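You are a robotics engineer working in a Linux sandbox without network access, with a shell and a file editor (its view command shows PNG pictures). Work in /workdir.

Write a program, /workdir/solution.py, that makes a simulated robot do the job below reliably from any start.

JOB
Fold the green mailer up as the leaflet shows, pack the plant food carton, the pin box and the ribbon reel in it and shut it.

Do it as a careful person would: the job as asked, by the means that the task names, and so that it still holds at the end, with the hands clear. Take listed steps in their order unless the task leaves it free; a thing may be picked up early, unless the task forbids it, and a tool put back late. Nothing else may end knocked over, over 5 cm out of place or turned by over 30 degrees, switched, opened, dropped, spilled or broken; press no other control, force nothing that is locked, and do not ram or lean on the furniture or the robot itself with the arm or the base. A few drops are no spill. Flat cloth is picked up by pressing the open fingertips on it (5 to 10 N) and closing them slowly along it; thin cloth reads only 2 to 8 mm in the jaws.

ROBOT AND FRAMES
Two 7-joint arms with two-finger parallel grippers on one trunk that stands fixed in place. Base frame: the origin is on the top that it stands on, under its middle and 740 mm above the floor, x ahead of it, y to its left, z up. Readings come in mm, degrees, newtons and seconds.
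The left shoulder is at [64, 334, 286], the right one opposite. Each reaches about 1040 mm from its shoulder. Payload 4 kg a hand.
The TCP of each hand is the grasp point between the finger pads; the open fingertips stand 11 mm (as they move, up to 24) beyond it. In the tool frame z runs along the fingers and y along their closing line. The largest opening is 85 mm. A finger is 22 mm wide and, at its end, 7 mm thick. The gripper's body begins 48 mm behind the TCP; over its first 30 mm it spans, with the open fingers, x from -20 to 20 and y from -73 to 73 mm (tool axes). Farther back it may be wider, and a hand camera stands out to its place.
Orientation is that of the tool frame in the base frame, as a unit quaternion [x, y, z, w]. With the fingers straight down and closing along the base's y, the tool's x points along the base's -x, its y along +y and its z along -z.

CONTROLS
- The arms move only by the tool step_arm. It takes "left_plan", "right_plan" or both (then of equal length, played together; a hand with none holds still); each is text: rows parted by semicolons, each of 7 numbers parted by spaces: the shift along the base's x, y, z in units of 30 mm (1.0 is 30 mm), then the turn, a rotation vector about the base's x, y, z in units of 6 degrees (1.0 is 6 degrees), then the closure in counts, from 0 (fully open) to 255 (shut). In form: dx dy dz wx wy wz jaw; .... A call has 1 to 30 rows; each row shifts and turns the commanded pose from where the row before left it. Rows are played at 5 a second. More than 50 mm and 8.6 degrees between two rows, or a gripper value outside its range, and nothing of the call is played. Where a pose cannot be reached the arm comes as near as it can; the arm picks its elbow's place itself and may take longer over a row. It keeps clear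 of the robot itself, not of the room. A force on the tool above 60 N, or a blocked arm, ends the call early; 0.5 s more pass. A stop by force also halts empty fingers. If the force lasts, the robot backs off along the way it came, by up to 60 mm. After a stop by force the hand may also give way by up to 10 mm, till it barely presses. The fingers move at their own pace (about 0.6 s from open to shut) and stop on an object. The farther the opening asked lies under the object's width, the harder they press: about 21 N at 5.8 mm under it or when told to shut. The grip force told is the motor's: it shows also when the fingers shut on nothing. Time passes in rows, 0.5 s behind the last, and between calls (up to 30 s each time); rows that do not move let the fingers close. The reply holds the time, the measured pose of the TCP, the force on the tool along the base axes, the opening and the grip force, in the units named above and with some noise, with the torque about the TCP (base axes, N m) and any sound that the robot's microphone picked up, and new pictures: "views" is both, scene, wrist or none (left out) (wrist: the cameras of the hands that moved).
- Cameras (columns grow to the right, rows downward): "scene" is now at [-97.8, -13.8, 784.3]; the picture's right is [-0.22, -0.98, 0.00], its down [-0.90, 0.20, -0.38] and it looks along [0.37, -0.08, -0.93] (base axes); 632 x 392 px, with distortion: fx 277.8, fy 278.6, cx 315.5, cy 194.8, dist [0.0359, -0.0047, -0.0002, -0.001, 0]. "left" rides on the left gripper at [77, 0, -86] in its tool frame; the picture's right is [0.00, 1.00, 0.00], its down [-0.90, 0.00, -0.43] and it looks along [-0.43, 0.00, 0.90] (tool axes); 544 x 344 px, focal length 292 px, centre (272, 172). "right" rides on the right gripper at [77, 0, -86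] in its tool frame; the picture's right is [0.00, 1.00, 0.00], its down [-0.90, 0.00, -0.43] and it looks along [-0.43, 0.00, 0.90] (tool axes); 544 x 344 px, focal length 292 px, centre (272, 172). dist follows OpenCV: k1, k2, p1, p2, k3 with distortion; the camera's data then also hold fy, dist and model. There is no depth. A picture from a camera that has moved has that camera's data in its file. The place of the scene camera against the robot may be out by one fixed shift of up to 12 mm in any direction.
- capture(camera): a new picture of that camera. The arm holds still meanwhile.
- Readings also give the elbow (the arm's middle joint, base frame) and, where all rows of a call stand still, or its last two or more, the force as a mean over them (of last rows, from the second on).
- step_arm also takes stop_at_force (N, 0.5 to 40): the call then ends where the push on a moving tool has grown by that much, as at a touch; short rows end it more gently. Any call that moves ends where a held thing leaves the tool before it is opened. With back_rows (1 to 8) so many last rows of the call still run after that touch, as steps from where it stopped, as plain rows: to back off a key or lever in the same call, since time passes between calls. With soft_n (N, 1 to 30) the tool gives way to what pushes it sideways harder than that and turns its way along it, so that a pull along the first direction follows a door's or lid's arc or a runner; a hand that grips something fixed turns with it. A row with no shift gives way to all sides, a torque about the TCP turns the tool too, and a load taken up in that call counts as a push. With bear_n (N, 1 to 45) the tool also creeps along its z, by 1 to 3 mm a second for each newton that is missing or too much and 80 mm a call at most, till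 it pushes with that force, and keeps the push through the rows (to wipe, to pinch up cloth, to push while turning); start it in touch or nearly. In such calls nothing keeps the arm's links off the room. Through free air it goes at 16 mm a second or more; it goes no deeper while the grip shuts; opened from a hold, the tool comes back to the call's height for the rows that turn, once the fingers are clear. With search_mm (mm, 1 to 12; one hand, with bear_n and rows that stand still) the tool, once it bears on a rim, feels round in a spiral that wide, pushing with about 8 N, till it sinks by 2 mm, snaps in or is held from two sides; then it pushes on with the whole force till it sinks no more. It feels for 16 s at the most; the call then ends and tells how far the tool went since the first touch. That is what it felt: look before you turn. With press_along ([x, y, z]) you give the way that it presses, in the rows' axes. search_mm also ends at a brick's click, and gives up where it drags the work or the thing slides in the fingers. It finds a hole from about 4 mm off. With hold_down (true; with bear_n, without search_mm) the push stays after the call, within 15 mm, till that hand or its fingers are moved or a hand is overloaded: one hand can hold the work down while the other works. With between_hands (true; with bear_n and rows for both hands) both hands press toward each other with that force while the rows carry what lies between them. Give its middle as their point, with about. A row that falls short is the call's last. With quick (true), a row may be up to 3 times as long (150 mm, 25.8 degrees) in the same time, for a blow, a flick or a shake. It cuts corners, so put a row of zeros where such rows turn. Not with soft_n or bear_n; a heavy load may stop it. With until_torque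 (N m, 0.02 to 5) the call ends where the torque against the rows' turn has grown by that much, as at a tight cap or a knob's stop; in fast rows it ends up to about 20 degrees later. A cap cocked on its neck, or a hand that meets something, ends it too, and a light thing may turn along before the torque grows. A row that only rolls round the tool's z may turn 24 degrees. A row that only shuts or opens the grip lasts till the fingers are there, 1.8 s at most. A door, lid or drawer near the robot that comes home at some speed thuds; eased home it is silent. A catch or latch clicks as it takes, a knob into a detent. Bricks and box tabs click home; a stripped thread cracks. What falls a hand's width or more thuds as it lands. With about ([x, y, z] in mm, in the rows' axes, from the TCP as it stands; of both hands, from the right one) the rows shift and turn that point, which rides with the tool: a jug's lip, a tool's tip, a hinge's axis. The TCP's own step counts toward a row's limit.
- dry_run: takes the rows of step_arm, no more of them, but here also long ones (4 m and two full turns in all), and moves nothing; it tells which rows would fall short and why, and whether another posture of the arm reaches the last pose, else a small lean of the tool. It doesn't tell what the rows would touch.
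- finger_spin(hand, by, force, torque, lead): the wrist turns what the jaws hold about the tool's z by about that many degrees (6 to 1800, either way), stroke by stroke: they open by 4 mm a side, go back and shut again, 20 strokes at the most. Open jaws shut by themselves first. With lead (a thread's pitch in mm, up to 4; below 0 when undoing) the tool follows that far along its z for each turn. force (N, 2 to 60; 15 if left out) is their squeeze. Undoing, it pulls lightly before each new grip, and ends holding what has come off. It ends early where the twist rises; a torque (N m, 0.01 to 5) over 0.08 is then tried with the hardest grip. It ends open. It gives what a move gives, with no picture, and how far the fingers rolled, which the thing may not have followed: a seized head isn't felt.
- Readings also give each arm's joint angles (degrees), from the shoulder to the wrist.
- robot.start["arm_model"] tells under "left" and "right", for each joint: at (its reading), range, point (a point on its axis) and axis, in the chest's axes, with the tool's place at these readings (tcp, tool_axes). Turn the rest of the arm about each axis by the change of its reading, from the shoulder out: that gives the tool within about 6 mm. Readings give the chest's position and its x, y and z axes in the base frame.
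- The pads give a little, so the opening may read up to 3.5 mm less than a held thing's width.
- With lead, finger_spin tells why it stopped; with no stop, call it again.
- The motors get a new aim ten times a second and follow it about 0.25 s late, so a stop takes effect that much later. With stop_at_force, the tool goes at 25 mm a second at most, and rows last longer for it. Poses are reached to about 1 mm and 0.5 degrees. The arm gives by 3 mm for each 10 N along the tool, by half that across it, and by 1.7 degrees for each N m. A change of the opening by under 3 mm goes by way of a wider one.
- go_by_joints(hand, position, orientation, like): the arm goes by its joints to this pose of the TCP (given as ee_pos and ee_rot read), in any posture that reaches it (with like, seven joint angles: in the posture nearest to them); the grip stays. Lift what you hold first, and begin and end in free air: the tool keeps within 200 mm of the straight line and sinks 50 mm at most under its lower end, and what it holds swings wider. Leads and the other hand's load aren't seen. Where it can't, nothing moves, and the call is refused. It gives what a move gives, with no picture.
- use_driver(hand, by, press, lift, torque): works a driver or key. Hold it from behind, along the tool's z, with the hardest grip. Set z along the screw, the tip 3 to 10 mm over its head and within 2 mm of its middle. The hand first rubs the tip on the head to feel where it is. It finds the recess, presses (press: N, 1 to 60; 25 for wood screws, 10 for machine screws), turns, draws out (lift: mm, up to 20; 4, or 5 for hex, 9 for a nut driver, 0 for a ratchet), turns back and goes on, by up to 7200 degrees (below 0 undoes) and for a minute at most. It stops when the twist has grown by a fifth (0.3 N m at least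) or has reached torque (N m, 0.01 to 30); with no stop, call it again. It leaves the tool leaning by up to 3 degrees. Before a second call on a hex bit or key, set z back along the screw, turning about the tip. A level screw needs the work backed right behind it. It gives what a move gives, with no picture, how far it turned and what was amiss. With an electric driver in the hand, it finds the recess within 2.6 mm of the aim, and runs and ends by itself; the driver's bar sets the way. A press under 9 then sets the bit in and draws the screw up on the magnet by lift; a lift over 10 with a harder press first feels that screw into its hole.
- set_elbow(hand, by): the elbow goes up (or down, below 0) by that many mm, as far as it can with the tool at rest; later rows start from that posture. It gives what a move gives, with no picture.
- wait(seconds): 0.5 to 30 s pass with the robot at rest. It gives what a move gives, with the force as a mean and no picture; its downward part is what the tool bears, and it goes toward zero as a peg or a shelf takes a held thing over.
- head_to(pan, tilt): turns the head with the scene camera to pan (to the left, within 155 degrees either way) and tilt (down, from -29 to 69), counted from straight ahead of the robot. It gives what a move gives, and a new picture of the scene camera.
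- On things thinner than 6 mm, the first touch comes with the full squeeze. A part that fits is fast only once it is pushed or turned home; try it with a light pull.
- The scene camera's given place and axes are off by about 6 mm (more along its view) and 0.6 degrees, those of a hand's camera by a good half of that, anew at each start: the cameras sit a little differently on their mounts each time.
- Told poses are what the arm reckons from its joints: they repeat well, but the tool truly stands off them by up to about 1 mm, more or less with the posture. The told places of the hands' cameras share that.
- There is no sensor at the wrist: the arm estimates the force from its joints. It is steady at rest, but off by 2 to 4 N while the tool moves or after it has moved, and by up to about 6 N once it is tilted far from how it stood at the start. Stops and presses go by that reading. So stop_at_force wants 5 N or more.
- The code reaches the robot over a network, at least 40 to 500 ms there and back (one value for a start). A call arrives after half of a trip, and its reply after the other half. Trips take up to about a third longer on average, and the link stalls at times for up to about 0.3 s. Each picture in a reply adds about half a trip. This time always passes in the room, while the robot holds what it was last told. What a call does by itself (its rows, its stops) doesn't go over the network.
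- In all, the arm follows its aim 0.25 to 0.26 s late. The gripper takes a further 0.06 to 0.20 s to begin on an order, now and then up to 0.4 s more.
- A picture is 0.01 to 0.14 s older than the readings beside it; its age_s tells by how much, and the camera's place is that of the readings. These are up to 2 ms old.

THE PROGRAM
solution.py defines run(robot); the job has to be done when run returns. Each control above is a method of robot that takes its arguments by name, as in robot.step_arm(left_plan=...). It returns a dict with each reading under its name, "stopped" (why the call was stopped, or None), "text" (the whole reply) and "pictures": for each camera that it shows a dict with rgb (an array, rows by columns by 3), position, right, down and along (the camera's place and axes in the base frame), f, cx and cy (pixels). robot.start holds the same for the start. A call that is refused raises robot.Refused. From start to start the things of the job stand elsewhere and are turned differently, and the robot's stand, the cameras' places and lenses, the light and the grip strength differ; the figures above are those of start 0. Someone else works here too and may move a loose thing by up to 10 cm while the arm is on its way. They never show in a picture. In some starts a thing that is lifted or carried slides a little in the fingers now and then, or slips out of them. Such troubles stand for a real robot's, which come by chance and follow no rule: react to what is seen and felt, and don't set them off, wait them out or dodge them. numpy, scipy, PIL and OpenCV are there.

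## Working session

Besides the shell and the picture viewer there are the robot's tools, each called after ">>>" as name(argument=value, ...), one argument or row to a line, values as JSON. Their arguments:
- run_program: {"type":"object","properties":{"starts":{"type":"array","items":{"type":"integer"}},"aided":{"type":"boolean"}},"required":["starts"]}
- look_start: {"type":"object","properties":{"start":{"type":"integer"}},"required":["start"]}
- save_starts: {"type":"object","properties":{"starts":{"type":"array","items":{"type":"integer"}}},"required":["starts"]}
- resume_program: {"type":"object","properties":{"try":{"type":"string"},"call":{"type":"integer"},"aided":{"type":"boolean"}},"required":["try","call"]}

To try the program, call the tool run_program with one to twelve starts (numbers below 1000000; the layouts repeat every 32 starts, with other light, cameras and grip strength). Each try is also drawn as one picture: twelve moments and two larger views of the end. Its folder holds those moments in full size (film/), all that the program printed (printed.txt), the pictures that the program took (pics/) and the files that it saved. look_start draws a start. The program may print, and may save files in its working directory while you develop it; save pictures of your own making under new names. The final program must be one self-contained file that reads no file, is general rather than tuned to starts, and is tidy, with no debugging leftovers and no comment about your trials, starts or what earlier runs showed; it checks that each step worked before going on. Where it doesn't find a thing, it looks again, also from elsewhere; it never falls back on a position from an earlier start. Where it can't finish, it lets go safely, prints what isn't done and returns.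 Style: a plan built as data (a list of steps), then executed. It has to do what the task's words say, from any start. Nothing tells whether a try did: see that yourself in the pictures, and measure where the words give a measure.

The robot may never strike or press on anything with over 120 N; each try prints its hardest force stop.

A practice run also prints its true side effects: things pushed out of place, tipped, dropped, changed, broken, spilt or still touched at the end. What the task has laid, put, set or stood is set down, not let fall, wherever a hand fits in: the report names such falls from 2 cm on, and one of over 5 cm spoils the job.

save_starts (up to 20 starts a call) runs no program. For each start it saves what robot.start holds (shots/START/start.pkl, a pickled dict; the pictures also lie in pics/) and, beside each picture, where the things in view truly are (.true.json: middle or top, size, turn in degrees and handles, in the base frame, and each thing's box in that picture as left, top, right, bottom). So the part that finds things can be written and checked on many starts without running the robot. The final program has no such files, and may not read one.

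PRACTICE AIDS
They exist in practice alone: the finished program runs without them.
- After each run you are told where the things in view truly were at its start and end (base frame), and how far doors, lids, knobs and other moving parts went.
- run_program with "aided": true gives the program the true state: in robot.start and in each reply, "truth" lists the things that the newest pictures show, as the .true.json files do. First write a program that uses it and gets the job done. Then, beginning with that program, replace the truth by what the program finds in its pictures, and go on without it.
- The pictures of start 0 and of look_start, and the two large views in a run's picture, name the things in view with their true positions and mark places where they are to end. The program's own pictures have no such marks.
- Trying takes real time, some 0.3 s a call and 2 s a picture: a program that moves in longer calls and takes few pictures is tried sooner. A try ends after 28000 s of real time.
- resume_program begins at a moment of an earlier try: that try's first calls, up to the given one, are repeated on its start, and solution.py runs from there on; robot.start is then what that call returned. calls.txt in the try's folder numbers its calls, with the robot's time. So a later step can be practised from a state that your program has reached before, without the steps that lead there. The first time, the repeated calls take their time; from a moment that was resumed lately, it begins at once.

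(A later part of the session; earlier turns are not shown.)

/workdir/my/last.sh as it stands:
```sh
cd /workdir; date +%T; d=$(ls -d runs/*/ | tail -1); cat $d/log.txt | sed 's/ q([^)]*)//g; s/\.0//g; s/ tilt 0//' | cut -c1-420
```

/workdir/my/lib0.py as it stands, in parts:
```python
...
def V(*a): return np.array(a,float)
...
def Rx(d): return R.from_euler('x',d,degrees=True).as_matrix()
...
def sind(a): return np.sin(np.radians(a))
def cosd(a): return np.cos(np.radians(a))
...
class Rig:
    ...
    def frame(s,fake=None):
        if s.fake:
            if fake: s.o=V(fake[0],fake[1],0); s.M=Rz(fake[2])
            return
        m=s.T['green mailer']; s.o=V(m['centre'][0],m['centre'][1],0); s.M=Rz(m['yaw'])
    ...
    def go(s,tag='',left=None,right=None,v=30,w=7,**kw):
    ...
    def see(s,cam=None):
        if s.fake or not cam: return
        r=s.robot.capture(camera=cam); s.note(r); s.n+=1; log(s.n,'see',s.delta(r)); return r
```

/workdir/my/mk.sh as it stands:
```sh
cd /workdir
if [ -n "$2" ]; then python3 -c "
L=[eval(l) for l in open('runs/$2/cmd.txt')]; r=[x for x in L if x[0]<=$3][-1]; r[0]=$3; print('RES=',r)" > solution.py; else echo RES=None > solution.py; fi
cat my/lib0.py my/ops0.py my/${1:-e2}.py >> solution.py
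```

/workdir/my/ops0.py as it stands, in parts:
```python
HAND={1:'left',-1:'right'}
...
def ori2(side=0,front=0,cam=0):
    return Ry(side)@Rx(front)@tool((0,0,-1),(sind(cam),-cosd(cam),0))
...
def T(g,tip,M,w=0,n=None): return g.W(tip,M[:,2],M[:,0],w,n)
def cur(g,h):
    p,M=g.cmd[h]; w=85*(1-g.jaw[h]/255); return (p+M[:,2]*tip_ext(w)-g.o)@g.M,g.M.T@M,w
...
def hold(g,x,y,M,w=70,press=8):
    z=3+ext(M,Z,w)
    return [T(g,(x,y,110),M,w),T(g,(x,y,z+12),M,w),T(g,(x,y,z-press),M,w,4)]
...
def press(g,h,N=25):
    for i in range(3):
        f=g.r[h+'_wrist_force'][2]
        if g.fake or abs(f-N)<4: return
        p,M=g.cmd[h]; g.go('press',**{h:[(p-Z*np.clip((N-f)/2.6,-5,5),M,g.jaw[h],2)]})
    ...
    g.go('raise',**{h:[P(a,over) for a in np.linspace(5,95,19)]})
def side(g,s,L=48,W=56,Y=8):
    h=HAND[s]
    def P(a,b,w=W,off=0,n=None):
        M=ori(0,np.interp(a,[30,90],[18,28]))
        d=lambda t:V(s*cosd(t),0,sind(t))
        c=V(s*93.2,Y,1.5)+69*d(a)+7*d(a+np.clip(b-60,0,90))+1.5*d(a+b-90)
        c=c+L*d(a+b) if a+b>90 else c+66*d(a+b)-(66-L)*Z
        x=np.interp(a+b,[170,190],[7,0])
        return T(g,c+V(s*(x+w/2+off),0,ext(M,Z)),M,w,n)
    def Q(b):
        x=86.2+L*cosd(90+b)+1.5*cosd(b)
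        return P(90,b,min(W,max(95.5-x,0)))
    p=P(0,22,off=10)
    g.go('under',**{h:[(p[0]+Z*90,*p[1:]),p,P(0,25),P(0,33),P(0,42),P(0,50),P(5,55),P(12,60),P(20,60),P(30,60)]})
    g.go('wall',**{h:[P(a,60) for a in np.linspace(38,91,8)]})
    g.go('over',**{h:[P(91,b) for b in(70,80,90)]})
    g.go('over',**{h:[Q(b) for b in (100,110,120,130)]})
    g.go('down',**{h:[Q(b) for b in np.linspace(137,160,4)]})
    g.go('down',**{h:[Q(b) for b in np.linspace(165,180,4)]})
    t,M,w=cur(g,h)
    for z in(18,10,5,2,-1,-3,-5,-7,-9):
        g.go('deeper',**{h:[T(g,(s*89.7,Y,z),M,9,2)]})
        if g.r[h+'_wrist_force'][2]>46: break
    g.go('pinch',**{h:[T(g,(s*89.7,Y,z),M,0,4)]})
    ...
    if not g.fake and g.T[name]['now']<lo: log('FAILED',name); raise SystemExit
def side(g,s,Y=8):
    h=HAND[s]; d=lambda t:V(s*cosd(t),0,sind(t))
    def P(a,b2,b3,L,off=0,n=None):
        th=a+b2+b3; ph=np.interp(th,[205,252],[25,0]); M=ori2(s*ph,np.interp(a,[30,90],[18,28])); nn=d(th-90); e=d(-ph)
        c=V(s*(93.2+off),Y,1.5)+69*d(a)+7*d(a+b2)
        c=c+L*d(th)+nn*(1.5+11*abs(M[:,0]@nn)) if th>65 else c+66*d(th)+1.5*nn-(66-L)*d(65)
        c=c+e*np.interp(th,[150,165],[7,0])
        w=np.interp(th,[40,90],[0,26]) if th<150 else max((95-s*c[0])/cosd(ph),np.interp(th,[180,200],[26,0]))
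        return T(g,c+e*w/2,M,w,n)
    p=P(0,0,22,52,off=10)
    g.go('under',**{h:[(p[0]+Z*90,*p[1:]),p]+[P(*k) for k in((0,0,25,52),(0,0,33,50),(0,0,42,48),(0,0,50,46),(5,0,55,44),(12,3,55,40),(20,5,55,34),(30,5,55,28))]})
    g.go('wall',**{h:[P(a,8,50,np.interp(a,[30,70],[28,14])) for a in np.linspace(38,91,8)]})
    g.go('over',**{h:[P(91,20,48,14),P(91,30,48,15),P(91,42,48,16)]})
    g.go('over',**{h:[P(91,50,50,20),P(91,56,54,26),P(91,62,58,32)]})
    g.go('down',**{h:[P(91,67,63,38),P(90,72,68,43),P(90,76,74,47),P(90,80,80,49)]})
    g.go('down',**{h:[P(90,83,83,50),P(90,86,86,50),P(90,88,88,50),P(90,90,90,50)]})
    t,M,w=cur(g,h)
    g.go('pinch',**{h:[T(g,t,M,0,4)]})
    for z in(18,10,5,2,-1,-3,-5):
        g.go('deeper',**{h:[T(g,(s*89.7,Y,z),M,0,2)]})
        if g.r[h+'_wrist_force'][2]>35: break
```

```bash
cd /workdir && sh my/last.sh
```

```text
16:40:02
64 see  @=307,-141,2,88,0 LBE=91 LFE=91 BW=92 LIW=27 FW=86 RBE=87 RFE=91
65 down t=168 | r (-90,27,9) e(-1,0,11) F(-2,2,34) w3 >   
66 under t=172 | l (180,8,60) e(0,0,1) F(1,2,1) w26 | (r F(-2,2,33)) >  RIW=62 RWT=14 ROW=21  
67 wall t=174 | l (101,8,86) e(1,0,4) F(3,1,10) w26 | (r F(-1,1,34)) >  RIW=72 RLW=-3 ROW=72 RBE=89  
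68 over t=175 | l (84,9,83) e(1,1,7) F(7,4,16) w28 | (r F(-1,2,32)) >  RIW=63 ROW=90 RLW=-5  
69 over t=176 | l (77,8,58) e(1,0,4) F(7,3,8) w47 | (r F(-2,2,33)) >  @=312,-145,2,85,0 RWT=56 LBE=94 RIW=68 RBE=100 RFE=95 RLW=-2  
70 down t=178 | l (82,8,40) e(1,1,12) F(11,8,26) w45 | (r F(-2,1,34)) >  @=314,-146,2,84,0 RWT=63 RIW=98 RBE=96 RFE=94  
71 down t=179 | l (85,8,39) e(-4,1,17) F(5,8,36) w40 | (r F(-2,1,34)) >  RWT=66 RIW=104 RBE=93 RFE=91  
72 pinch t=200 | l (86,6,39) e(-4,-1,18) F(4,5,36) w38 | (r F(-2,0,33)) >  LBE=95 RWT=70 RBE=90  
73 deeper t=201 | l (86,6,39) e(-4,-1,20) F(5,6,40) w38 | (r F(-2,0,34)) >  RIW=102  
74 see 
75 open t=217 | l (85,5,39) e(-4,-2,22) F(5,4,44) w40 | (r F(-2,0,33)) >  RWT=72 RIW=99  
76 see 
```

```bash
cd /workdir && cat runs/029_start27/log.txt | cut -c1-130 | tail -9; ls runs/029_start27/pics; cat my/sheet.py; python3 -c "
from PIL import Image
im=Image.open('runs/029_start27/film.png'); im.crop((0,600,1280,1000)).save('my/a.png')"
```

```text
68 over t=175 | l (84,9,83) e(1,1,7) F(7,4,16) w28 q(-28,98,-19,52,-16) | (r F(-1,2,32)) >  RIW=63 ROW=90 RLW=-5  
69 over t=176 | l (77,8,58) e(1,0,4) F(7,3,8) w47 q(-26,96,-18,50,-19) | (r F(-2,2,33)) >  @=312,-145,2,85,0 RWT=56 LBE=94 RIW=68 
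70 down t=178 | l (82,8,40) e(1,1,12) F(11,8,26) w45 q(-14,83,-10,66,-39) | (r F(-2,1,34)) >  @=314,-146,2,84,0 RWT=63 RIW=98 RBE=
71 down t=179 | l (85,8,39) e(-4,1,17) F(5,8,36) w40 q(-13,83,-10,66,-40) | (r F(-2,1,34)) >  RWT=66 RIW=104 RBE=93 RFE=91  
72 pinch t=200 | l (86,6,39) e(-4,-1,18) F(4,5,36) w38 q(-13,83,-10,66,-40) | (r F(-2,0,33)) >  LBE=95 RWT=70 RBE=90  
73 deeper t=201 | l (86,6,39) e(-4,-1,20) F(5,6,40) w38 q(-13,83,-10,65,-40) | (r F(-2,0,34)) >  RIW=102  
74 see 
75 open t=217 | l (85,5,39) e(-4,-2,22) F(5,4,44) w40 q(-13,83,-10,65,-40) | (r F(-2,0,33)) >  RWT=72 RIW=99  
76 see 
088_scene.json
088_scene.png
100_left.json
100_left.png
103_left.json
103_left.png
import sys
from PIL import Image
def sheet(paths,out,cols=3,scale=1.0):
    ims=[Image.open(p).convert('RGB') for p in paths]
    ims=[i.resize((int(i.width*scale),int(i.height*scale)),Image.LANCZOS) for i in ims]
    w=max(i.width for i in ims);h=max(i.height for i in ims)
    rows=(len(ims)+cols-1)//cols
    S=Image.new('RGB',(w*cols,h*rows))
    for k,i in enumerate(ims): S.paste(i,((k%cols)*w,(k//cols)*h))
    S.save(out)
if __name__=='__main__':
    sheet(sys.argv[4:],sys.argv[1],int(sys.argv[2]),float(sys.argv[3]))
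```

View /workdir/my/a.png

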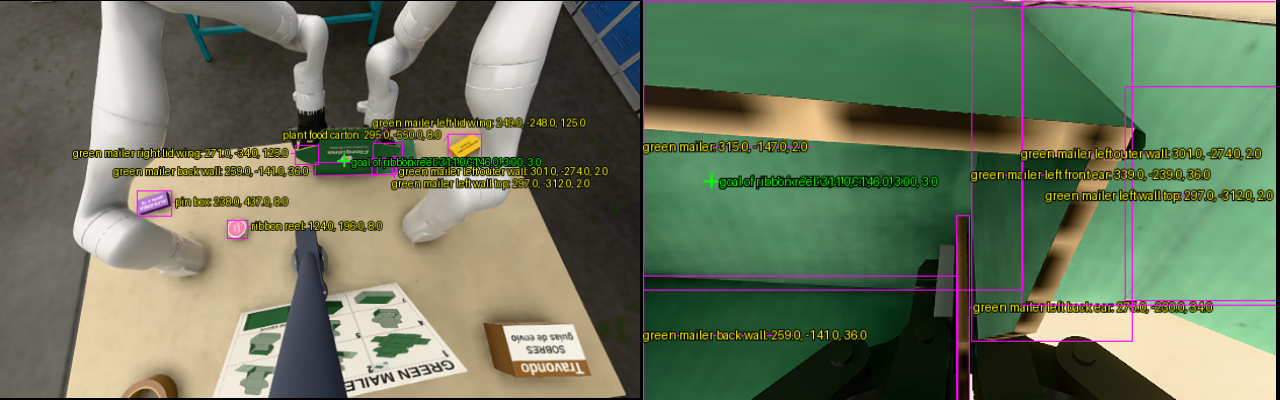

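View /workdir/runs/029_start27/pics/100_left.png

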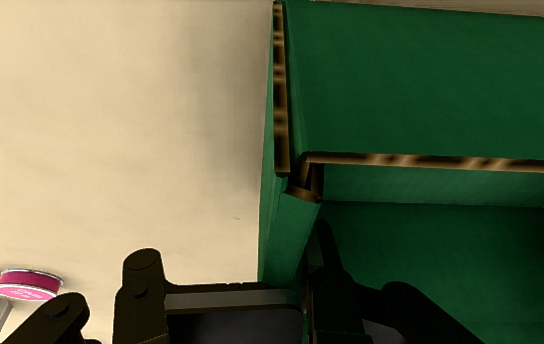

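```bash
cd /workdir
python3 - <<'E'
s=open('my/ops0.py').read()
i=s.rindex('def side(')
t=s[i:]
t=t.replace("ph=np.interp(th,[205,252],[25,0])","ph=np.interp(th,[190,225,250],[25,8,0])")
t=t.replace("w=np.interp(th,[40,90],[0,26]) if th<150 else max((95-s*c[0])/cosd(ph),np.interp(th,[180,200],[26,0]))","w=np.interp(th,[40,110],[0,58]) if th<150 else max((96.5-s*c[0])/cosd(ph),np.interp(th,[181,191],[58,0]))")
open('my/ops0.py','w').write(s[:i]+t)
E
cat > my/e3.py <<'E'
def run(robot):
    d=-1; A=HAND[d]; B=HAND[-d]
    g=Rig(robot); g.see('scene'); g.frame((305,-141,90))
    t,M,w=cur(g,A); c=V(0,56.5,1.5); t=c+Rx(-5)@(t-c); M=Rx(-5)@M
    g.go('back',**{A:[T(g,t,M,0,3)]})
    g.go('down',**{A:[T(g,t-Z*14,M,0,3)]}); press(g,A,30)
    side(g,-d); g.see(B)
    t,M,w=cur(g,B); g.go('open',**{B:[T(g,(t[0],t[1],16),M,0,3),T(g,(t[0],t[1],16),M,30,3)]}); g.see(B)
E
sh my/mk.sh e3 027_start27 63
```

```text
(no output)
```

>>> resume_program(
  try="runs/027_start27",
  call=63,
  aided=true,
)

```text
start 27: the program ran to its end; ended at 187 s after 16 calls; force stops 0; side effects: sample box lid is still touched; sample box left dust is still touched; sample box left back ear is still touched; sample box right roll is still touched; sample box right inner is still touched; picture: runs/030_start27/film.png
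truly, at the start (base frame, mm): green mailer middle [252.0, -53.0, 2.0], turned 93.0 degrees; plant food carton middle [298.0, -399.0, 8.0], turned 116.0 degrees; green mailer inside top [248.0, -53.0, 3.0], turned 93.0 degrees; pin box middle [242.0, 330.0, 8.0], turned 108.0 degrees; ribbon reel middle [133.0, 195.0, 8.0], turned 179.0 degrees; green mailer right front ear middle [337.0, 66.0, 2.0], turned to -0.0 degrees (shut 90.0, open 0.0); green mailer right inner wall middle [243.0, 150.0, 2.0], turned to 0.0 degrees (shut 90.0, open 0.0); green mailer right wall top middle [245.0, 113.0, 2.0], turned to 0.0 degrees (shut 90.0, open 0.0); green mailer right outer wall middle [247.0, 75.0, 2.0], turned to -0.0 degrees (shut 90.0, open 0.0); green mailer front wall middle [343.0, -49.0, 2.0], turned to 0.0 degrees (shut 90.0, open 0.0); green mailer left front ear middle [347.0, -164.0, 2.0], turned to -0.0 degrees (shut 90.0, open 0.0); green mailer left inner wall middle [261.0, -256.0, 2.0], turned to 0.0 degrees (shut 90.0, open 0.0); green mailer right back ear middle [158.0, 58.0, 2.0], turned to 0.0 degrees (shut 90.0, open 0.0); green mailer left wall top middle [260.0, -218.0, 2.0], turned to 0.0 degrees (shut 90.0, open 0.0); green mailer left outer wall middle [258.0, -181.0, 2.0], turned to -0.0 degrees (shut 90.0, open 0.0); green mailer back wall middle [161.0, -57.0, 2.0], turned to -0.0 degrees (shut 90.0, open 0.0)
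truly, at the end (base frame, mm): green mailer middle [307.0, -141.0, 2.0], turned 88.0 degrees; plant food carton middle [295.0, -550.0, 8.0], turned 114.0 degrees; green mailer inside top [303.0, -141.0, 3.0], turned 88.0 degrees; pin box middle [238.0, 437.0, 8.0], turned 102.0 degrees; ribbon reel middle [124.0, 196.0, 8.0], turned -175.0 degrees; green mailer right outer wall middle [310.0, -48.0, 36.0], turned to 90.1 degrees (shut 90.0, open 0.0); green mailer left back ear middle [274.0, -230.0, 34.0], turned to 90.6 degrees (shut 90.0, open 0.0); green mailer right inner wall middle [310.0, -60.0, 41.0], turned to 115.7 degrees (shut 90.0, open 0.0); green mailer right front ear middle [344.0, -52.0, 36.0], turned to 90.0 degrees (shut 90.0, open 0.0); green mailer right wall top middle [310.0, -51.0, 73.0], turned to 52.6 degrees (shut 90.0, open 0.0); green mailer left outer wall middle [303.0, -269.0, 2.0], turned to 0.2 degrees (shut 90.0, open 0.0); green mailer left front ear middle [338.0, -231.0, 36.0], turned to 91.4 degrees (shut 90.0, open 0.0); green mailer left wall top middle [302.0, -307.0, 2.0], turned to -0.1 degrees (shut 90.0, open 0.0); green mailer back wall middle [252.0, -139.0, 36.0], turned to 91.3 degrees (shut 90.0, open 0.0); green mailer left lid wing middle [242.0, -247.0, 125.0], turned to 0.2 degrees (shut 90.0, open 0.0); green mailer front wall middle [366.0, -143.0, 36.0], turned to 85.9 degrees (shut 90.0, open 0.0)
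truly, parts that move: green mailer right front ear turns from 90 (shut) to 0 (open) degrees: -0 at the start, -0 to 90.9 on the way, 90 at the end; green mailer right inner wall turns from 90 (shut) to 0 (open) degrees: 0 at the start, 0 to 138.5 on the way, 115.7 at the end; green mailer right wall top turns from 90 (shut) to 0 (open) degrees: 0 at the start, 0 to 59 on the way, 52.6 at the end; green mailer right outer wall turns from 90 (shut) to 0 (open) degrees: -0 at the start, -0 to 90.5 on the way, 90.1 at the end; green mailer front wall turns from 90 (shut) to 0 (open) degrees: 0 at the start, 0 to 85.9 on the way, 85.9 at the end; green mailer left front ear turns from 90 (shut) to 0 (open) degrees: -0 at the start, -0 to 91.4 on the way, 91.4 at the end; green mailer left inner wall turns from 90 (shut) to 0 (open) degrees: 0 at the start, 0 to 27.3 on the way, 27.3 at the end; green mailer right back ear turns from 90 (shut) to 0 (open) degrees: 0 at the start, 0 to 90.3 on the way, 89.9 at the end
```

```bash
cd /workdir && sh my/last.sh
```

```text
16:44:52
64 see  @=307,-141,2,88,0 LBE=91 LFE=91 BW=92 LIW=27 FW=86 RBE=87 RFE=91
65 back t=168 | r (-90,28,12) e(-1,0,0) F(-1,-1,1) w3 >  BW=87  
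66 down t=169 | r (-90,27,8) e(-1,-2,10) F(-1,-2,31) w3 >  BW=92 L=-9  
67 under t=173 | l (187,8,57) e(0,0,1) F(0,0,2) w42 | (r F(0,-3,30)) >  RIW=62 RWT=13 ROW=21  
68 wall t=175 | l (115,8,76) e(0,0,1) F(-1,1,3) w59 | (r F(0,-2,29)) >  RIW=77 ROW=73 RBE=89  
69 over t=176 | l (97,8,70) e(0,0,1) F(1,1,2) w58 | (r F(0,-2,30)) >  RIW=82 ROW=84 RLW=-3  
70 over t=177 | l (76,7,58) e(0,-1,2) F(0,2,4) w42 | (r F(0,-1,32)) >  RIW=103 ROW=90  
71 down t=179 | l (80,8,29) e(-2,0,2) F(-3,1,4) w31 | (r F(1,-1,28)) >  RIW=138 RWT=15  
72 down t=180 | l (87,8,23) e(-4,0,2) F(-6,-2,5) w15 | (r F(1,-1,30)) >  RIW=128 RWT=45  
73 pinch t=182 | l (90,8,21) e(-1,0,1) F(-4,2,3) w9 | (r F(1,-1,31)) >  RIW=123 RWT=57  
74 deeper t=183 | l (90,8,21) e(0,0,3) F(-2,3,8) w9 | (r F(1,-1,31)) >   
75 deeper t=184 | l (90,8,21) e(0,0,11) F(2,4,25) w9 | (r F(1,-1,31)) >  RIW=121 RWT=58  
76 deeper t=185 | l (90,8,21) e(0,0,16) F(4,6,35) w9 | (r F(1,-1,30)) >   
77 see 
78 open t=187 | l (89,9,17) e(-1,1,1) F(-3,0,1) w30 | (r F(1,-1,30)) >  RIW=116 RWT=53  
79 see 
```

```bash
cd /workdir
python3 - <<'E'
s=open('my/ops0.py').read()
i=s.rindex('def side(')
t='''def side(g,s,Y=8):
    h=HAND[s]; d=lambda t:V(s*cosd(t),0,sind(t))
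    def K(x,z,ph=0,w=0,fr=28,n=None):
        M=ori2(s*ph,fr); return T(g,V(s*x,Y,z+11*sind(fr))+d(-ph)*w/2,M,w,n)
    def A(a,b,L=48):
        c=V(93.2,0,1.5)+76*V(cosd(a),0,sind(a)); u=V(cosd(a+b),0,sind(a+b))
        c=c+L*u if a+b>90 else c+66*u-(66-L)*Z
        return K(c[0]+8.5,c[2],0,0,np.interp(a,[30,90],[18,28]))
    def D(th,L):
        ph=np.interp(th,[190,225,250],[25,8,0]); x=86.2+L*cosd(th)+1.5*sind(th); z=71+L*sind(th)-1.5*cosd(th)
        return K(x,z-5*abs(sind(th)),ph,(96.5-x)/cosd(ph))
    g.go('under',**{h:[K(249,100,fr=18),K(249,8,fr=18)]+[A(*k) for k in((0,25),(0,33),(0,42),(0,50),(5,55),(12,60),(20,60),(30,60),(42,60),(54,60),(66,60),(78,60),(88,60))]})
    g.go('back',**{h:[A(70,50),A(55,35),K(200,100),K(200,62)]})
    g.go('wall',**{h:[K(145,56),K(120,58),K(102,62),K(102,62)]})
    g.go('wipe',**{h:[K(102,84),K(95,83),K(89,79),K(84,74)]})
    g.go('press',**{h:[K(82,70),K(82,66,n=2),K(82,66,n=10)]})
    g.go('open',**{h:[K(74,74),K(72,75,0,45,n=3),K(70,74,25,45)]})
    g.go('over',**{h:[D(180,26),D(183,36),D(192,44),D(205,48)]})
    g.go('down',**{h:[D(th,50) for th in(218,230,242,252)]})
    g.go('down',**{h:[D(th,50) for th in(259,265,270)]})
    g.go('pinch',**{h:[K(89.7,15,n=4)]})
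    for z in(15,8,3,0,-3,-6):
        g.go('deeper',**{h:[K(84.5,z,0,10.5,n=2)]})
        if g.r[h+'_wrist_force'][2]>38: break
'''
open('my/ops0.py','w').write(s[:i]+t)
E
cat > my/e3.py <<'E'
def run(robot):
    d=-1; A=HAND[d]; B=HAND[-d]
    g=Rig(robot); g.see('scene'); g.frame((305,-141,90))
    t,M,w=cur(g,A); c=V(0,56.5,1.5); t=c+Rx(-5)@(t-c); M=Rx(-5)@M
    g.go('back',**{A:[T(g,t,M,0,3)]})
    g.go('down',**{A:[T(g,t-Z*14,M,0,3)]}); press(g,A,30)
    side(g,-d); g.see(B)
    t,M,w=cur(g,B); g.go('open',**{B:[T(g,t,M,0,3),T(g,(t[0],t[1],16),M,0,3),T(g,(t[0],t[1],20),M,50,3)]}); g.see(B)
E
sh my/mk.sh e3 027_start27 63
```

```text
(no output)
```

>>> resume_program(
  try="runs/027_start27",
  call=63,
  aided=true,
)

```text
start 27: the program ran to its end; ended at 201 s after 22 calls; force stops 0; side effects: sample box lid is still touched; sample box left dust is still touched; sample box left back ear is still touched; sample box right inner is still touched; picture: runs/031_start27/film.png
truly, at the start (base frame, mm): green mailer middle [252.0, -53.0, 2.0], turned 93.0 degrees; plant food carton middle [298.0, -399.0, 8.0], turned 116.0 degrees; green mailer inside top [248.0, -53.0, 3.0], turned 93.0 degrees; pin box middle [242.0, 330.0, 8.0], turned 108.0 degrees; ribbon reel middle [133.0, 195.0, 8.0], turned 179.0 degrees; green mailer right front ear middle [337.0, 66.0, 2.0], turned to -0.0 degrees (shut 90.0, open 0.0); green mailer right inner wall middle [243.0, 150.0, 2.0], turned to 0.0 degrees (shut 90.0, open 0.0); green mailer right wall top middle [245.0, 113.0, 2.0], turned to 0.0 degrees (shut 90.0, open 0.0); green mailer right outer wall middle [247.0, 75.0, 2.0], turned to -0.0 degrees (shut 90.0, open 0.0); green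 mailer front wall middle [343.0, -49.0, 2.0], turned to 0.0 degrees (shut 90.0, open 0.0); green mailer left front ear middle [347.0, -164.0, 2.0], turned to -0.0 degrees (shut 90.0, open 0.0); green mailer left inner wall middle [261.0, -256.0, 2.0], turned to 0.0 degrees (shut 90.0, open 0.0); green mailer right back ear middle [158.0, 58.0, 2.0], turned to 0.0 degrees (shut 90.0, open 0.0); green mailer left wall top middle [260.0, -218.0, 2.0], turned to 0.0 degrees (shut 90.0, open 0.0); green mailer left outer wall middle [258.0, -181.0, 2.0], turned to -0.0 degrees (shut 90.0, open 0.0); green mailer back wall middle [161.0, -57.0, 2.0], turned to -0.0 degrees (shut 90.0, open 0.0)
truly, at the end (base frame, mm): green mailer middle [306.0, -141.0, 2.0], turned 89.0 degrees; plant food carton middle [295.0, -550.0, 8.0], turned 114.0 degrees; green mailer inside top [302.0, -141.0, 3.0], turned 89.0 degrees; pin box middle [238.0, 437.0, 8.0], turned 102.0 degrees; ribbon reel middle [124.0, 196.0, 8.0], turned -175.0 degrees; green mailer right outer wall middle [308.0, -47.0, 36.0], turned to 89.3 degrees (shut 90.0, open 0.0); green mailer left back ear middle [274.0, -230.0, 34.0], turned to 90.2 degrees (shut 90.0, open 0.0); green mailer right inner wall middle [308.0, -65.0, 43.0], turned to 103.2 degrees (shut 90.0, open 0.0); green mailer right front ear middle [342.0, -52.0, 36.0], turned to 89.6 degrees (shut 90.0, open 0.0); green mailer right wall top middle [308.0, -50.0, 73.0], turned to 55.9 degrees (shut 90.0, open 0.0); green mailer left outer wall middle [304.0, -269.0, 2.0], turned to 0.4 degrees (shut 90.0, open 0.0); green mailer left front ear middle [338.0, -231.0, 36.0], turned to 91.4 degrees (shut 90.0, open 0.0); green mailer left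 wall top middle [303.0, -307.0, 2.0], turned to -0.1 degrees (shut 90.0, open 0.0); green mailer back wall middle [250.0, -140.0, 36.0], turned to 91.3 degrees (shut 90.0, open 0.0); green mailer left lid wing middle [242.0, -247.0, 125.0], turned to 0.0 degrees (shut 90.0, open 0.0); green mailer front wall middle [365.0, -142.0, 36.0], turned to 85.9 degrees (shut 90.0, open 0.0)
truly, parts that move: green mailer right front ear turns from 90 (shut) to 0 (open) degrees: -0 at the start, -0 to 106 on the way, 89.6 at the end; green mailer right inner wall turns from 90 (shut) to 0 (open) degrees: 0 at the start, 0 to 137.1 on the way, 103.2 at the end; green mailer right wall top turns from 90 (shut) to 0 (open) degrees: 0 at the start, 0 to 69.6 on the way, 55.9 at the end; green mailer right outer wall turns from 90 (shut) to 0 (open) degrees: -0 at the start, -0 to 90.4 on the way, 89.3 at the end; green mailer front wall turns from 90 (shut) to 0 (open) degrees: 0 at the start, 0 to 85.9 on the way, 85.9 at the end; green mailer left front ear turns from 90 (shut) to 0 (open) degrees: -0 at the start, -0 to 91.4 on the way, 91.4 at the end; green mailer left inner wall turns from 90 (shut) to 0 (open) degrees: 0 at the start, 0 to 27.3 on the way, 27.3 at the end; green mailer right back ear turns from 90 (shut) to 0 (open) degrees: 0 at the start, 0 to 96 on the way, 89.5 at the end
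```

```bash
cd /workdir && sh my/last.sh
```

```text
16:48:37
64 see  @=307,-141,2,88,0 LBE=91 LFE=91 BW=92 LIW=27 FW=86 RBE=87 RFE=91
65 back t=168 | r (-91,28,13) e(-1,0,0) F(-1,-1,1) w3 >  BW=86  
66 down t=169 | r (-90,27,8) e(-1,-2,10) F(-3,-3,32) w3 >  BW=92 L=-8  
67 under t=174 | l (64,8,109) e(0,0,1) F(-1,-1,-1) w0 | (r F(-2,-3,30)) >  RIW=55 RWT=11 RLW=-2 L=-10 ROW=82  
68 back t=176 | l (200,8,68) e(0,0,1) F(0,0,1) w0 | (r F(-2,-3,30)) >  RIW=39 RWT=4 ROW=28  
69 wall t=178 | l (104,6,74) e(2,-2,7) F(9,1,16) w0 | (r F(-3,-2,30)) >  RIW=103 RWT=14 ROW=60 RFE=106 RBE=96  
70 wipe t=179 | l (83,8,80) e(-1,0,1) F(1,1,1) w0 | (r F(-2,-2,30)) >  RIW=97 RWT=11 ROW=72 RFE=91  
71 press t=182 | l (81,8,74) e(-1,0,3) F(-1,1,8) w0 | (r F(-1,-1,30)) >  RIW=105 ROW=74 RBE=90  
72 open t=184 | l (90,8,70) e(0,0,0) F(1,2,1) w45 | (r F(-2,0,30)) >   
73 over t=186 | l (69,8,47) e(-1,0,1) F(-2,0,3) w58 | (r F(-1,-1,31)) >  RIW=108 ROW=88  
74 down t=188 | l (80,8,28) e(-3,0,4) F(-5,0,6) w28 | (r F(-2,-1,34)) >  RIW=137 ROW=90 RWT=19  
75 down t=189 | l (87,9,22) e(-3,1,1) F(-5,2,3) w14 | (r F(0,-1,29)) >  RIW=126 RWT=48  
76 pinch t=191 | l (90,9,21) e(0,1,1) F(-2,3,4) w9 | (r F(-1,-2,34)) >  RIW=122 RWT=58  
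77 deeper t=193 | l (89,8,20) e(-1,0,0) F(-4,1,0) w11 | (r F(-1,-1,34)) >  RWT=56  
78 deeper t=194 | l (89,7,16) e(-1,-1,3) F(-2,1,6) w12 | (r F(0,-2,33)) >   
79 deeper t=194 | l (89,7,15) e(-1,-1,7) F(0,2,14) w11 | (r F(0,-1,32)) >   
80 deeper t=196 | l (89,7,14) e(-1,-1,9) F(1,2,17) w11 | (r F(0,-1,31)) >  RIW=117 RWT=61  
81 deeper t=196 | l (89,6,13) e(-1,-1,11) F(3,2,24) w12 | (r F(0,-1,29)) >  RIW=108 RWT=69  
82 deeper t=197 | l (89,6,13) e(-1,-2,14) F(4,2,29) w12 | (r F(0,-1,28)) >   
83 see 
84 open t=201 | l (89,8,20) e(-1,0,0) F(-2,-1,1) w50 | (r F(-1,-2,30)) >  RIW=103 RFE=90 RWT=56  
85 see 
```

```bash
cd /workdir && python3 - <<'E'
s=open('my/ops0.py').read()
i=s.rindex("    g.go('under'")
t='''    def B(a,b,w):
        c=V(93.2,0,1.5)+76*V(cosd(a),0,sind(a)); u=V(cosd(a+b),0,sind(a+b))
        c=c+48*u if a+b>65 else c+66*u-18*V(cosd(65),0,sind(65))
        return K(c[0]+8,c[2]-6,25,w,np.interp(a,[30,90],[18,28]))
    g.go('under',**{h:[K(246,100,25,fr=18),K(246,9,25,fr=18)]+[B(*k) for k in((0,25,0),(0,33,0),(0,42,0),(0,50,5),(5,55,15),(12,60,25),(20,60,35),(30,60,45),(42,60,58),(54,60,58),(66,60,62),(78,60,70),(88,65,76))]})
    g.go('over',**{h:[K(45,76,25,74),D(183,46),D(192,46),D(205,48)]})
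    g.go('down',**{h:[D(th,50) for th in(218,230,242,252,259,265,270)]})
    g.go('pinch',**{h:[K(89.7,15,n=4),K(89.7,15,n=5)]})
    g.go('off',**{h:[K(55,20,0,60,n=4),K(55,85,0,60)]})
    g.go('shut',**{h:[K(81,85,n=4),K(81,76)]})
    for z in(72,69,66,63,60,57):
        g.go('press',**{h:[K(81,z,n=2)]})
        if g.r[h+'_wrist_force'][2]>32: break
    g.go('off',**{h:[K(81,90)]})
'''
open('my/ops0.py','w').write(s[:i]+t)
E
cat > my/e3.py <<'E'
def run(robot):
    d=-1; A=HAND[d]; B=HAND[-d]
    g=Rig(robot); g.see('scene'); g.frame((305,-141,90))
    t,M,w=cur(g,A); c=V(0,56.5,1.5); t=c+Rx(-5)@(t-c); M=Rx(-5)@M
    g.go('back',**{A:[T(g,t,M,0,3)]})
    g.go('down',**{A:[T(g,t-Z*14,M,0,3)]}); press(g,A,30)
    side(g,-d); g.see(B)
E
sh my/mk.sh e3 027_start27 63
```

```text
(no output)
```

>>> resume_program(
  try="runs/027_start27",
  call=63,
  aided=true,
)

```text
start 27: the program ran to its end; ended at 190 s after 17 calls; force stops 0; side effects: sample box lid is still touched; sample box left dust is still touched; sample box left back ear is still touched; picture: runs/032_start27/film.png
truly, at the start (base frame, mm): green mailer middle [252.0, -53.0, 2.0], turned 93.0 degrees; plant food carton middle [298.0, -399.0, 8.0], turned 116.0 degrees; green mailer inside top [248.0, -53.0, 3.0], turned 93.0 degrees; pin box middle [242.0, 330.0, 8.0], turned 108.0 degrees; ribbon reel middle [133.0, 195.0, 8.0], turned 179.0 degrees; green mailer right front ear middle [337.0, 66.0, 2.0], turned to -0.0 degrees (shut 90.0, open 0.0); green mailer right inner wall middle [243.0, 150.0, 2.0], turned to 0.0 degrees (shut 90.0, open 0.0); green mailer right wall top middle [245.0, 113.0, 2.0], turned to 0.0 degrees (shut 90.0, open 0.0); green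 mailer right outer wall middle [247.0, 75.0, 2.0], turned to -0.0 degrees (shut 90.0, open 0.0); green mailer front wall middle [343.0, -49.0, 2.0], turned to 0.0 degrees (shut 90.0, open 0.0); green mailer left front ear middle [347.0, -164.0, 2.0], turned to -0.0 degrees (shut 90.0, open 0.0); green mailer left inner wall middle [261.0, -256.0, 2.0], turned to 0.0 degrees (shut 90.0, open 0.0); green mailer right back ear middle [158.0, 58.0, 2.0], turned to 0.0 degrees (shut 90.0, open 0.0); green mailer left wall top middle [260.0, -218.0, 2.0], turned to 0.0 degrees (shut 90.0, open 0.0); green mailer left outer wall middle [258.0, -181.0, 2.0], turned to -0.0 degrees (shut 90.0, open 0.0); green mailer back wall middle [161.0, -57.0, 2.0], turned to -0.0 degrees (shut 90.0, open 0.0)
truly, at the end (base frame, mm): green mailer middle [307.0, -141.0, 2.0], turned 89.0 degrees; plant food carton middle [295.0, -550.0, 8.0], turned 114.0 degrees; green mailer inside top [303.0, -141.0, 3.0], turned 89.0 degrees; pin box middle [238.0, 437.0, 8.0], turned 102.0 degrees; ribbon reel middle [124.0, 196.0, 8.0], turned -175.0 degrees; green mailer left back ear middle [274.0, -230.0, 34.0], turned to 90.2 degrees (shut 90.0, open 0.0); green mailer right wall top middle [309.0, -45.0, 73.0], turned to 41.1 degrees (shut 90.0, open 0.0); green mailer left outer wall middle [304.0, -269.0, 2.0], turned to 0.3 degrees (shut 90.0, open 0.0); green mailer left front ear middle [338.0, -231.0, 36.0], turned to 91.4 degrees (shut 90.0, open 0.0); green mailer right inner wall middle [308.0, -72.0, 53.0], turned to 95.9 degrees (shut 90.0, open 0.0); green mailer right lid wing middle [247.0, -32.0, 125.0], turned to -1.5 degrees (shut 90.0, open 0.0); green mailer right outer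 wall middle [309.0, -45.0, 36.0], turned to 86.0 degrees (shut 90.0, open 0.0); green mailer left wall top middle [303.0, -306.0, 2.0], turned to -0.1 degrees (shut 90.0, open 0.0); green mailer right front ear middle [343.0, -51.0, 36.0], turned to 89.5 degrees (shut 90.0, open 0.0); green mailer back wall middle [251.0, -139.0, 36.0], turned to 91.4 degrees (shut 90.0, open 0.0); green mailer left lid wing middle [242.0, -247.0, 125.0], turned to 0.1 degrees (shut 90.0, open 0.0)
truly, parts that move: green mailer right front ear turns from 90 (shut) to 0 (open) degrees: -0 at the start, -0 to 91 on the way, 89.5 at the end; green mailer right inner wall turns from 90 (shut) to 0 (open) degrees: 0 at the start, 0 to 127.8 on the way, 95.9 at the end; green mailer right wall top turns from 90 (shut) to 0 (open) degrees: 0 at the start, 0 to 58.2 on the way, 41.1 at the end; green mailer right outer wall turns from 90 (shut) to 0 (open) degrees: -0 at the start, -0 to 90.5 on the way, 86 at the end; green mailer front wall turns from 90 (shut) to 0 (open) degrees: 0 at the start, 0 to 85.7 on the way, 85.6 at the end; green mailer left front ear turns from 90 (shut) to 0 (open) degrees: -0 at the start, -0 to 91.4 on the way, 91.4 at the end; green mailer left inner wall turns from 90 (shut) to 0 (open) degrees: 0 at the start, 0 to 27.3 on the way, 27.3 at the end; green mailer right back ear turns from 90 (shut) to 0 (open) degrees: 0 at the start, 0 to 91.7 on the way, 89.3 at the end
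```

```bash
cd /workdir && sh my/last.sh
```

```text
16:50:11
64 see  @=307,-141,2,88,0 LBE=91 LFE=91 BW=92 LIW=27 FW=86 RBE=87 RFE=91
65 back t=168 | r (-90,28,12) e(-1,0,0) F(-1,-1,1) w3 >  BW=87  
66 down t=169 | r (-90,27,8) e(-1,-2,10) F(-1,-2,31) w3 >  BW=92 L=-9  
67 under t=174 | l (95,8,83) e(-1,1,0) F(-2,1,1) w77 | (r F(0,-2,30)) >  RWT=12 RIW=59 ROW=86 RBE=89 RLW=-3  
68 over t=175 | l (69,8,47) e(0,0,1) F(-1,3,4) w57 | (r F(1,0,32)) >  RIW=104 ROW=90 RBE=92 RLW=-2  
69 down t=177 | l (87,8,25) e(-4,0,4) F(-5,1,7) w16 | (r F(1,0,28)) >  RIW=128 RWT=44 RBE=90  
70 pinch t=180 | l (90,8,23) e(0,0,3) F(2,1,7) w9 | (r F(1,-1,31)) >  RIW=121 RWT=58  
71 off t=182 | l (85,8,91) e(0,1,1) F(-1,0,2) w60 | (r F(1,-1,30)) >  RWT=42 RIW=103 ROW=89  
72 shut t=184 | l (81,8,82) e(0,0,0) F(-1,0,-2) w0 | (r F(1,-1,30)) >  RIW=100  
73 press t=185 | l (80,8,77) e(-1,0,0) F(-3,2,0) w0 | (r F(1,-1,30)) >  RIW=99  
74 press t=186 | l (80,8,75) e(-1,0,1) F(-3,1,2) w0 | (r F(1,-1,31)) >  RIW=96  
75 press t=186 | l (79,7,73) e(-2,0,2) F(-3,1,6) w0 | (r F(1,-1,29)) >   
76 press t=188 | l (79,8,72) e(-2,0,4) F(-4,0,8) w0 | (r F(1,-1,31)) >   
77 press t=188 | l (78,8,70) e(-3,0,5) F(-6,0,11) w0 | (r F(1,-1,32)) >  RWT=47 ROW=87  
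78 press t=189 | l (77,8,68) e(-4,0,6) F(-6,1,13) w0 | (r F(1,-1,28)) >   
79 off t=190 | l (81,8,95) e(0,0,0) F(-1,1,1) w0 | (r F(1,-1,32)) >  RWT=41 RFE=90  
80 see 
```

```bash
cd /workdir && sed -i 's/K(81,/K(88,/g' my/ops0.py && sh my/mk.sh e3 027_start27 63
```

```text
(no output)
```

>>> resume_program(
  try="runs/027_start27",
  call=63,
  aided=true,
)

```text
start 27: the program ran to its end; ended at 191 s after 17 calls; force stops 0; side effects: sample box lid is still touched; sample box left dust is still touched; sample box left back ear is still touched; sample box right inner is still touched; picture: runs/033_start27/film.png
truly, at the start (base frame, mm): green mailer middle [252.0, -53.0, 2.0], turned 93.0 degrees; plant food carton middle [298.0, -399.0, 8.0], turned 116.0 degrees; green mailer inside top [248.0, -53.0, 3.0], turned 93.0 degrees; pin box middle [242.0, 330.0, 8.0], turned 108.0 degrees; ribbon reel middle [133.0, 195.0, 8.0], turned 179.0 degrees; green mailer right front ear middle [337.0, 66.0, 2.0], turned to -0.0 degrees (shut 90.0, open 0.0); green mailer right inner wall middle [243.0, 150.0, 2.0], turned to 0.0 degrees (shut 90.0, open 0.0); green mailer right wall top middle [245.0, 113.0, 2.0], turned to 0.0 degrees (shut 90.0, open 0.0); green mailer right outer wall middle [247.0, 75.0, 2.0], turned to -0.0 degrees (shut 90.0, open 0.0); green mailer front wall middle [343.0, -49.0, 2.0], turned to 0.0 degrees (shut 90.0, open 0.0); green mailer left front ear middle [347.0, -164.0, 2.0], turned to -0.0 degrees (shut 90.0, open 0.0); green mailer left inner wall middle [261.0, -256.0, 2.0], turned to 0.0 degrees (shut 90.0, open 0.0); green mailer right back ear middle [158.0, 58.0, 2.0], turned to 0.0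 degrees (shut 90.0, open 0.0); green mailer left wall top middle [260.0, -218.0, 2.0], turned to 0.0 degrees (shut 90.0, open 0.0); green mailer left outer wall middle [258.0, -181.0, 2.0], turned to -0.0 degrees (shut 90.0, open 0.0); green mailer back wall middle [161.0, -57.0, 2.0], turned to -0.0 degrees (shut 90.0, open 0.0)
truly, at the end (base frame, mm): green mailer middle [307.0, -141.0, 2.0], turned 88.0 degrees; plant food carton middle [295.0, -550.0, 8.0], turned 114.0 degrees; green mailer inside top [303.0, -141.0, 3.0], turned 88.0 degrees; pin box middle [238.0, 437.0, 8.0], turned 102.0 degrees; ribbon reel middle [124.0, 196.0, 8.0], turned -175.0 degrees; green mailer left back ear middle [275.0, -230.0, 34.0], turned to 90.4 degrees (shut 90.0, open 0.0); green mailer right inner wall middle [310.0, -33.0, 77.0], turned to 72.9 degrees (shut 90.0, open 0.0); green mailer left outer wall middle [304.0, -269.0, 2.0], turned to 0.2 degrees (shut 90.0, open 0.0); green mailer left front ear middle [338.0, -231.0, 36.0], turned to 91.4 degrees (shut 90.0, open 0.0); green mailer right lid wing middle [248.0, -32.0, 125.0], turned to -1.4 degrees (shut 90.0, open 0.0); green mailer right wall top middle [311.0, -3.0, 58.0], turned to 29.8 degrees (shut 90.0, open 0.0); green mailer left wall top middle [303.0, -307.0, 2.0], turned to -0.1 degrees (shut 90.0, open 0.0); green mailer right front ear middle [343.0, -51.0, 36.0], turned to 89.0 degrees (shut 90.0, open 0.0); green mailer right outer wall middle [310.0, -26.0, 28.0], turned to 50.6 degrees (shut 90.0, open 0.0); green mailer back wall middle [252.0, -139.0, 36.0], turned to 92.2 degrees (shut 90.0, open 0.0); green mailer left lid wing middle [243.0, -247.0, 125.0], turned to 0.1 degrees (shut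 90.0, open 0.0)
truly, parts that move: green mailer right front ear turns from 90 (shut) to 0 (open) degrees: -0 at the start, -0 to 90.9 on the way, 89 at the end; green mailer right inner wall turns from 90 (shut) to 0 (open) degrees: 0 at the start, 0 to 127.6 on the way, 72.9 at the end; green mailer right wall top turns from 90 (shut) to 0 (open) degrees: 0 at the start, 0 to 58.5 on the way, 29.8 at the end; green mailer right outer wall turns from 90 (shut) to 0 (open) degrees: -0 at the start, -0 to 90.5 on the way, 50.6 at the end; green mailer front wall turns from 90 (shut) to 0 (open) degrees: 0 at the start, 0 to 85.7 on the way, 85.6 at the end; green mailer left front ear turns from 90 (shut) to 0 (open) degrees: -0 at the start, -0 to 91.4 on the way, 91.4 at the end; green mailer left inner wall turns from 90 (shut) to 0 (open) degrees: 0 at the start, 0 to 27.3 on the way, 27.3 at the end; green mailer right back ear turns from 90 (shut) to 0 (open) degrees: 0 at the start, 0 to 91.4 on the way, 89.2 at the end
```

```bash
cd /workdir && sh my/last.sh | tail -11
```

```text
70 pinch t=180 | l (90,8,22) e(0,0,2) F(-2,0,4) w9 | (r F(-1,-1,31)) >  RIW=121 RWT=58 RBE=90  
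71 off t=182 | l (84,8,91) e(-1,1,1) F(-1,0,2) w60 | (r F(-1,-2,30)) >  RWT=41 RIW=100 ROW=88  
72 shut t=184 | l (87,8,81) e(-1,0,0) F(-2,0,-2) w0 | (r F(-1,-1,33)) >  RWT=38 RIW=93  
73 press t=185 | l (87,7,80) e(-1,-1,3) F(-2,1,4) w0 | (r F(-1,-1,33)) >  RIW=91  
74 press t=186 | l (87,7,79) e(-1,-1,5) F(-1,1,9) w0 | (r F(-1,-1,32)) >  RWT=41 RIW=88  
75 press t=187 | l (86,7,78) e(-2,-1,7) F(-1,1,13) w0 | (r F(-1,-1,31)) >  RWT=48 RIW=84  
76 press t=188 | l (84,7,75) e(-4,-1,7) F(-5,1,12) w0 | (r F(-1,-1,32)) >  RWT=56  
77 press t=188 | l (83,7,74) e(-5,-1,8) F(-7,1,16) w0 | (r F(-1,-2,33)) >   
78 press t=189 | l (82,7,72) e(-6,-1,10) F(-7,2,19) w0 | (r F(0,-1,29)) >  RIW=87 RFE=89  
79 off t=190 | l (87,8,95) e(-1,0,0) F(-1,1,1) w0 | (r F(0,-3,30)) >  RIW=73 RWT=30 ROW=51  
80 see 
```

```bash
cd /workdir && python3 - <<'E'
s=open('my/ops0.py').read()
i=s.rindex("    g.go('shut'")
t='''    g.go('shut',**{h:[K(97,86,15,n=4),K(97,78,15)]}); g.see(h)
    g.go('iron',**{h:[K(94,74,15),K(91,71,15),K(88,68,10)]})
    for z in(66,63,60,57):
        g.go('press',**{h:[K(85,z,0,n=2)]})
        if g.r[h+'_wrist_force'][2]>32: break
    g.see(h)
    g.go('off',**{h:[K(86,90)]})
'''
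open('my/ops0.py','w').write(s[:i]+t)
E
sh my/mk.sh e3 027_start27 63
```

```text
(no output)
```

>>> resume_program(
  try="runs/027_start27",
  call=63,
  aided=true,
)

```text
start 27: the program ran to its end; ended at 190 s after 18 calls; force stops 0; side effects: sample box lid is still touched; sample box left dust is still touched; sample box left back ear is still touched; sample box right inner is still touched; picture: runs/034_start27/film.png
truly, at the start (base frame, mm): green mailer middle [252.0, -53.0, 2.0], turned 93.0 degrees; plant food carton middle [298.0, -399.0, 8.0], turned 116.0 degrees; green mailer inside top [248.0, -53.0, 3.0], turned 93.0 degrees; pin box middle [242.0, 330.0, 8.0], turned 108.0 degrees; ribbon reel middle [133.0, 195.0, 8.0], turned 179.0 degrees; green mailer right front ear middle [337.0, 66.0, 2.0], turned to -0.0 degrees (shut 90.0, open 0.0); green mailer right inner wall middle [243.0, 150.0, 2.0], turned to 0.0 degrees (shut 90.0, open 0.0); green mailer right wall top middle [245.0, 113.0, 2.0], turned to 0.0 degrees (shut 90.0, open 0.0); green mailer right outer wall middle [247.0, 75.0, 2.0], turned to -0.0 degrees (shut 90.0, open 0.0); green mailer front wall middle [343.0, -49.0, 2.0], turned to 0.0 degrees (shut 90.0, open 0.0); green mailer left front ear middle [347.0, -164.0, 2.0], turned to -0.0 degrees (shut 90.0, open 0.0); green mailer left inner wall middle [261.0, -256.0, 2.0], turned to 0.0 degrees (shut 90.0, open 0.0); green mailer right back ear middle [158.0, 58.0, 2.0], turned to 0.0 degrees (shut 90.0, open 0.0); green mailer left wall top middle [260.0, -218.0, 2.0], turned to 0.0 degrees (shut 90.0, open 0.0); green mailer left outer wall middle [258.0, -181.0, 2.0], turned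 to -0.0 degrees (shut 90.0, open 0.0); green mailer back wall middle [161.0, -57.0, 2.0], turned to -0.0 degrees (shut 90.0, open 0.0)
truly, at the end (base frame, mm): green mailer middle [307.0, -141.0, 2.0], turned 88.0 degrees; plant food carton middle [295.0, -550.0, 8.0], turned 114.0 degrees; green mailer inside top [303.0, -141.0, 3.0], turned 88.0 degrees; pin box middle [238.0, 437.0, 8.0], turned 102.0 degrees; ribbon reel middle [124.0, 196.0, 8.0], turned -175.0 degrees; green mailer left back ear middle [274.0, -230.0, 34.0], turned to 90.7 degrees (shut 90.0, open 0.0); green mailer right inner wall middle [310.0, -36.0, 77.0], turned to 67.3 degrees (shut 90.0, open 0.0); green mailer left outer wall middle [303.0, -269.0, 2.0], turned to 0.2 degrees (shut 90.0, open 0.0); green mailer left front ear middle [338.0, -232.0, 36.0], turned to 91.4 degrees (shut 90.0, open 0.0); green mailer right lid wing middle [249.0, -32.0, 125.0], turned to -1.5 degrees (shut 90.0, open 0.0); green mailer right wall top middle [311.0, -5.0, 59.0], turned to 34.9 degrees (shut 90.0, open 0.0); green mailer left wall top middle [302.0, -307.0, 2.0], turned to -0.1 degrees (shut 90.0, open 0.0); green mailer right front ear middle [344.0, -53.0, 36.0], turned to 91.1 degrees (shut 90.0, open 0.0); green mailer right outer wall middle [311.0, -27.0, 29.0], turned to 51.8 degrees (shut 90.0, open 0.0); green mailer back wall middle [252.0, -140.0, 36.0], turned to 92.1 degrees (shut 90.0, open 0.0); green mailer left lid wing middle [243.0, -247.0, 125.0], turned to 0.2 degrees (shut 90.0, open 0.0)
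truly, parts that move: green mailer right front ear turns from 90 (shut) to 0 (open) degrees: -0 at the start, -0 to 91.9 on the way, 91.1 at the end; green mailer right inner wall turns from 90 (shut) to 0 (open) degrees: 0 at the start, 0 to 127.6 on the way, 67.3 at the end; green mailer right wall top turns from 90 (shut) to 0 (open) degrees: 0 at the start, 0 to 66 on the way, 34.9 at the end; green mailer right outer wall turns from 90 (shut) to 0 (open) degrees: -0 at the start, -0 to 90.5 on the way, 51.8 at the end; green mailer front wall turns from 90 (shut) to 0 (open) degrees: 0 at the start, 0 to 85.7 on the way, 85.6 at the end; green mailer left front ear turns from 90 (shut) to 0 (open) degrees: -0 at the start, -0 to 91.4 on the way, 91.4 at the end; green mailer left inner wall turns from 90 (shut) to 0 (open) degrees: 0 at the start, 0 to 27.3 on the way, 27.3 at the end; green mailer right back ear turns from 90 (shut) to 0 (open) degrees: 0 at the start, 0 to 91.3 on the way, 89.5 at the end
```

```bash
cd /workdir && sh my/last.sh | tail -11
```

```text
71 off t=182 | l (85,8,90) e(0,0,0) F(-2,1,1) w60 | (r F(-1,-2,30)) >  RWT=41 RIW=101 ROW=88 RBE=90  
72 shut t=184 | l (97,8,83) e(0,0,0) F(-1,0,-1) w0 | (r F(-1,-1,30)) >  RIW=98  
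73 see 
74 iron t=185 | l (89,8,79) e(1,0,6) F(4,3,14) w0 | (r F(-1,-1,31)) >  RWT=48 RIW=78 ROW=90  
75 press t=186 | l (87,8,78) e(1,0,7) F(6,2,18) w0 | (r F(-1,-1,31)) >  RWT=62 RIW=68  
76 press t=187 | l (87,8,78) e(1,0,10) F(7,3,23) w0 | (r F(-1,-1,31)) >  RWT=64  
77 press t=188 | l (86,8,78) e(1,0,13) F(8,4,29) w0 | (r F(-1,-2,33)) >  RIW=66  
78 press t=189 | l (86,8,78) e(1,0,15) F(9,4,34) w0 | (r F(-1,-1,29)) >  RWT=66  
79 see 
80 off t=190 | l (86,8,95) e(0,0,0) F(-1,-1,0) w0 | (r F(-2,-3,30)) >  RWT=35 ROW=52  
81 see 
```

```bash
cd /workdir && ls runs/034_start27/pics; python3 - <<'E'
from PIL import Image
import glob
f=sorted(glob.glob('runs/034_start27/pics/*left.png'))[:2]+sorted(glob.glob('runs/031_start27/pics/*left.png'))
S=Image.new('RGB',(1440,960))
for k,p in enumerate(f):
    S.paste(Image.open(p).crop((152,184-20,392,344-20)).resize((720,480),Image.LANCZOS),((k%2)*720,(k//2)*480))
S=S.point(lambda v:int(255*(v/255)**0.6))
S.save('my/a.png')
E
```

```text
088_scene.json
088_scene.png
098_left.json
098_left.png
105_left.json
105_left.png
107_left.json
107_left.png
```

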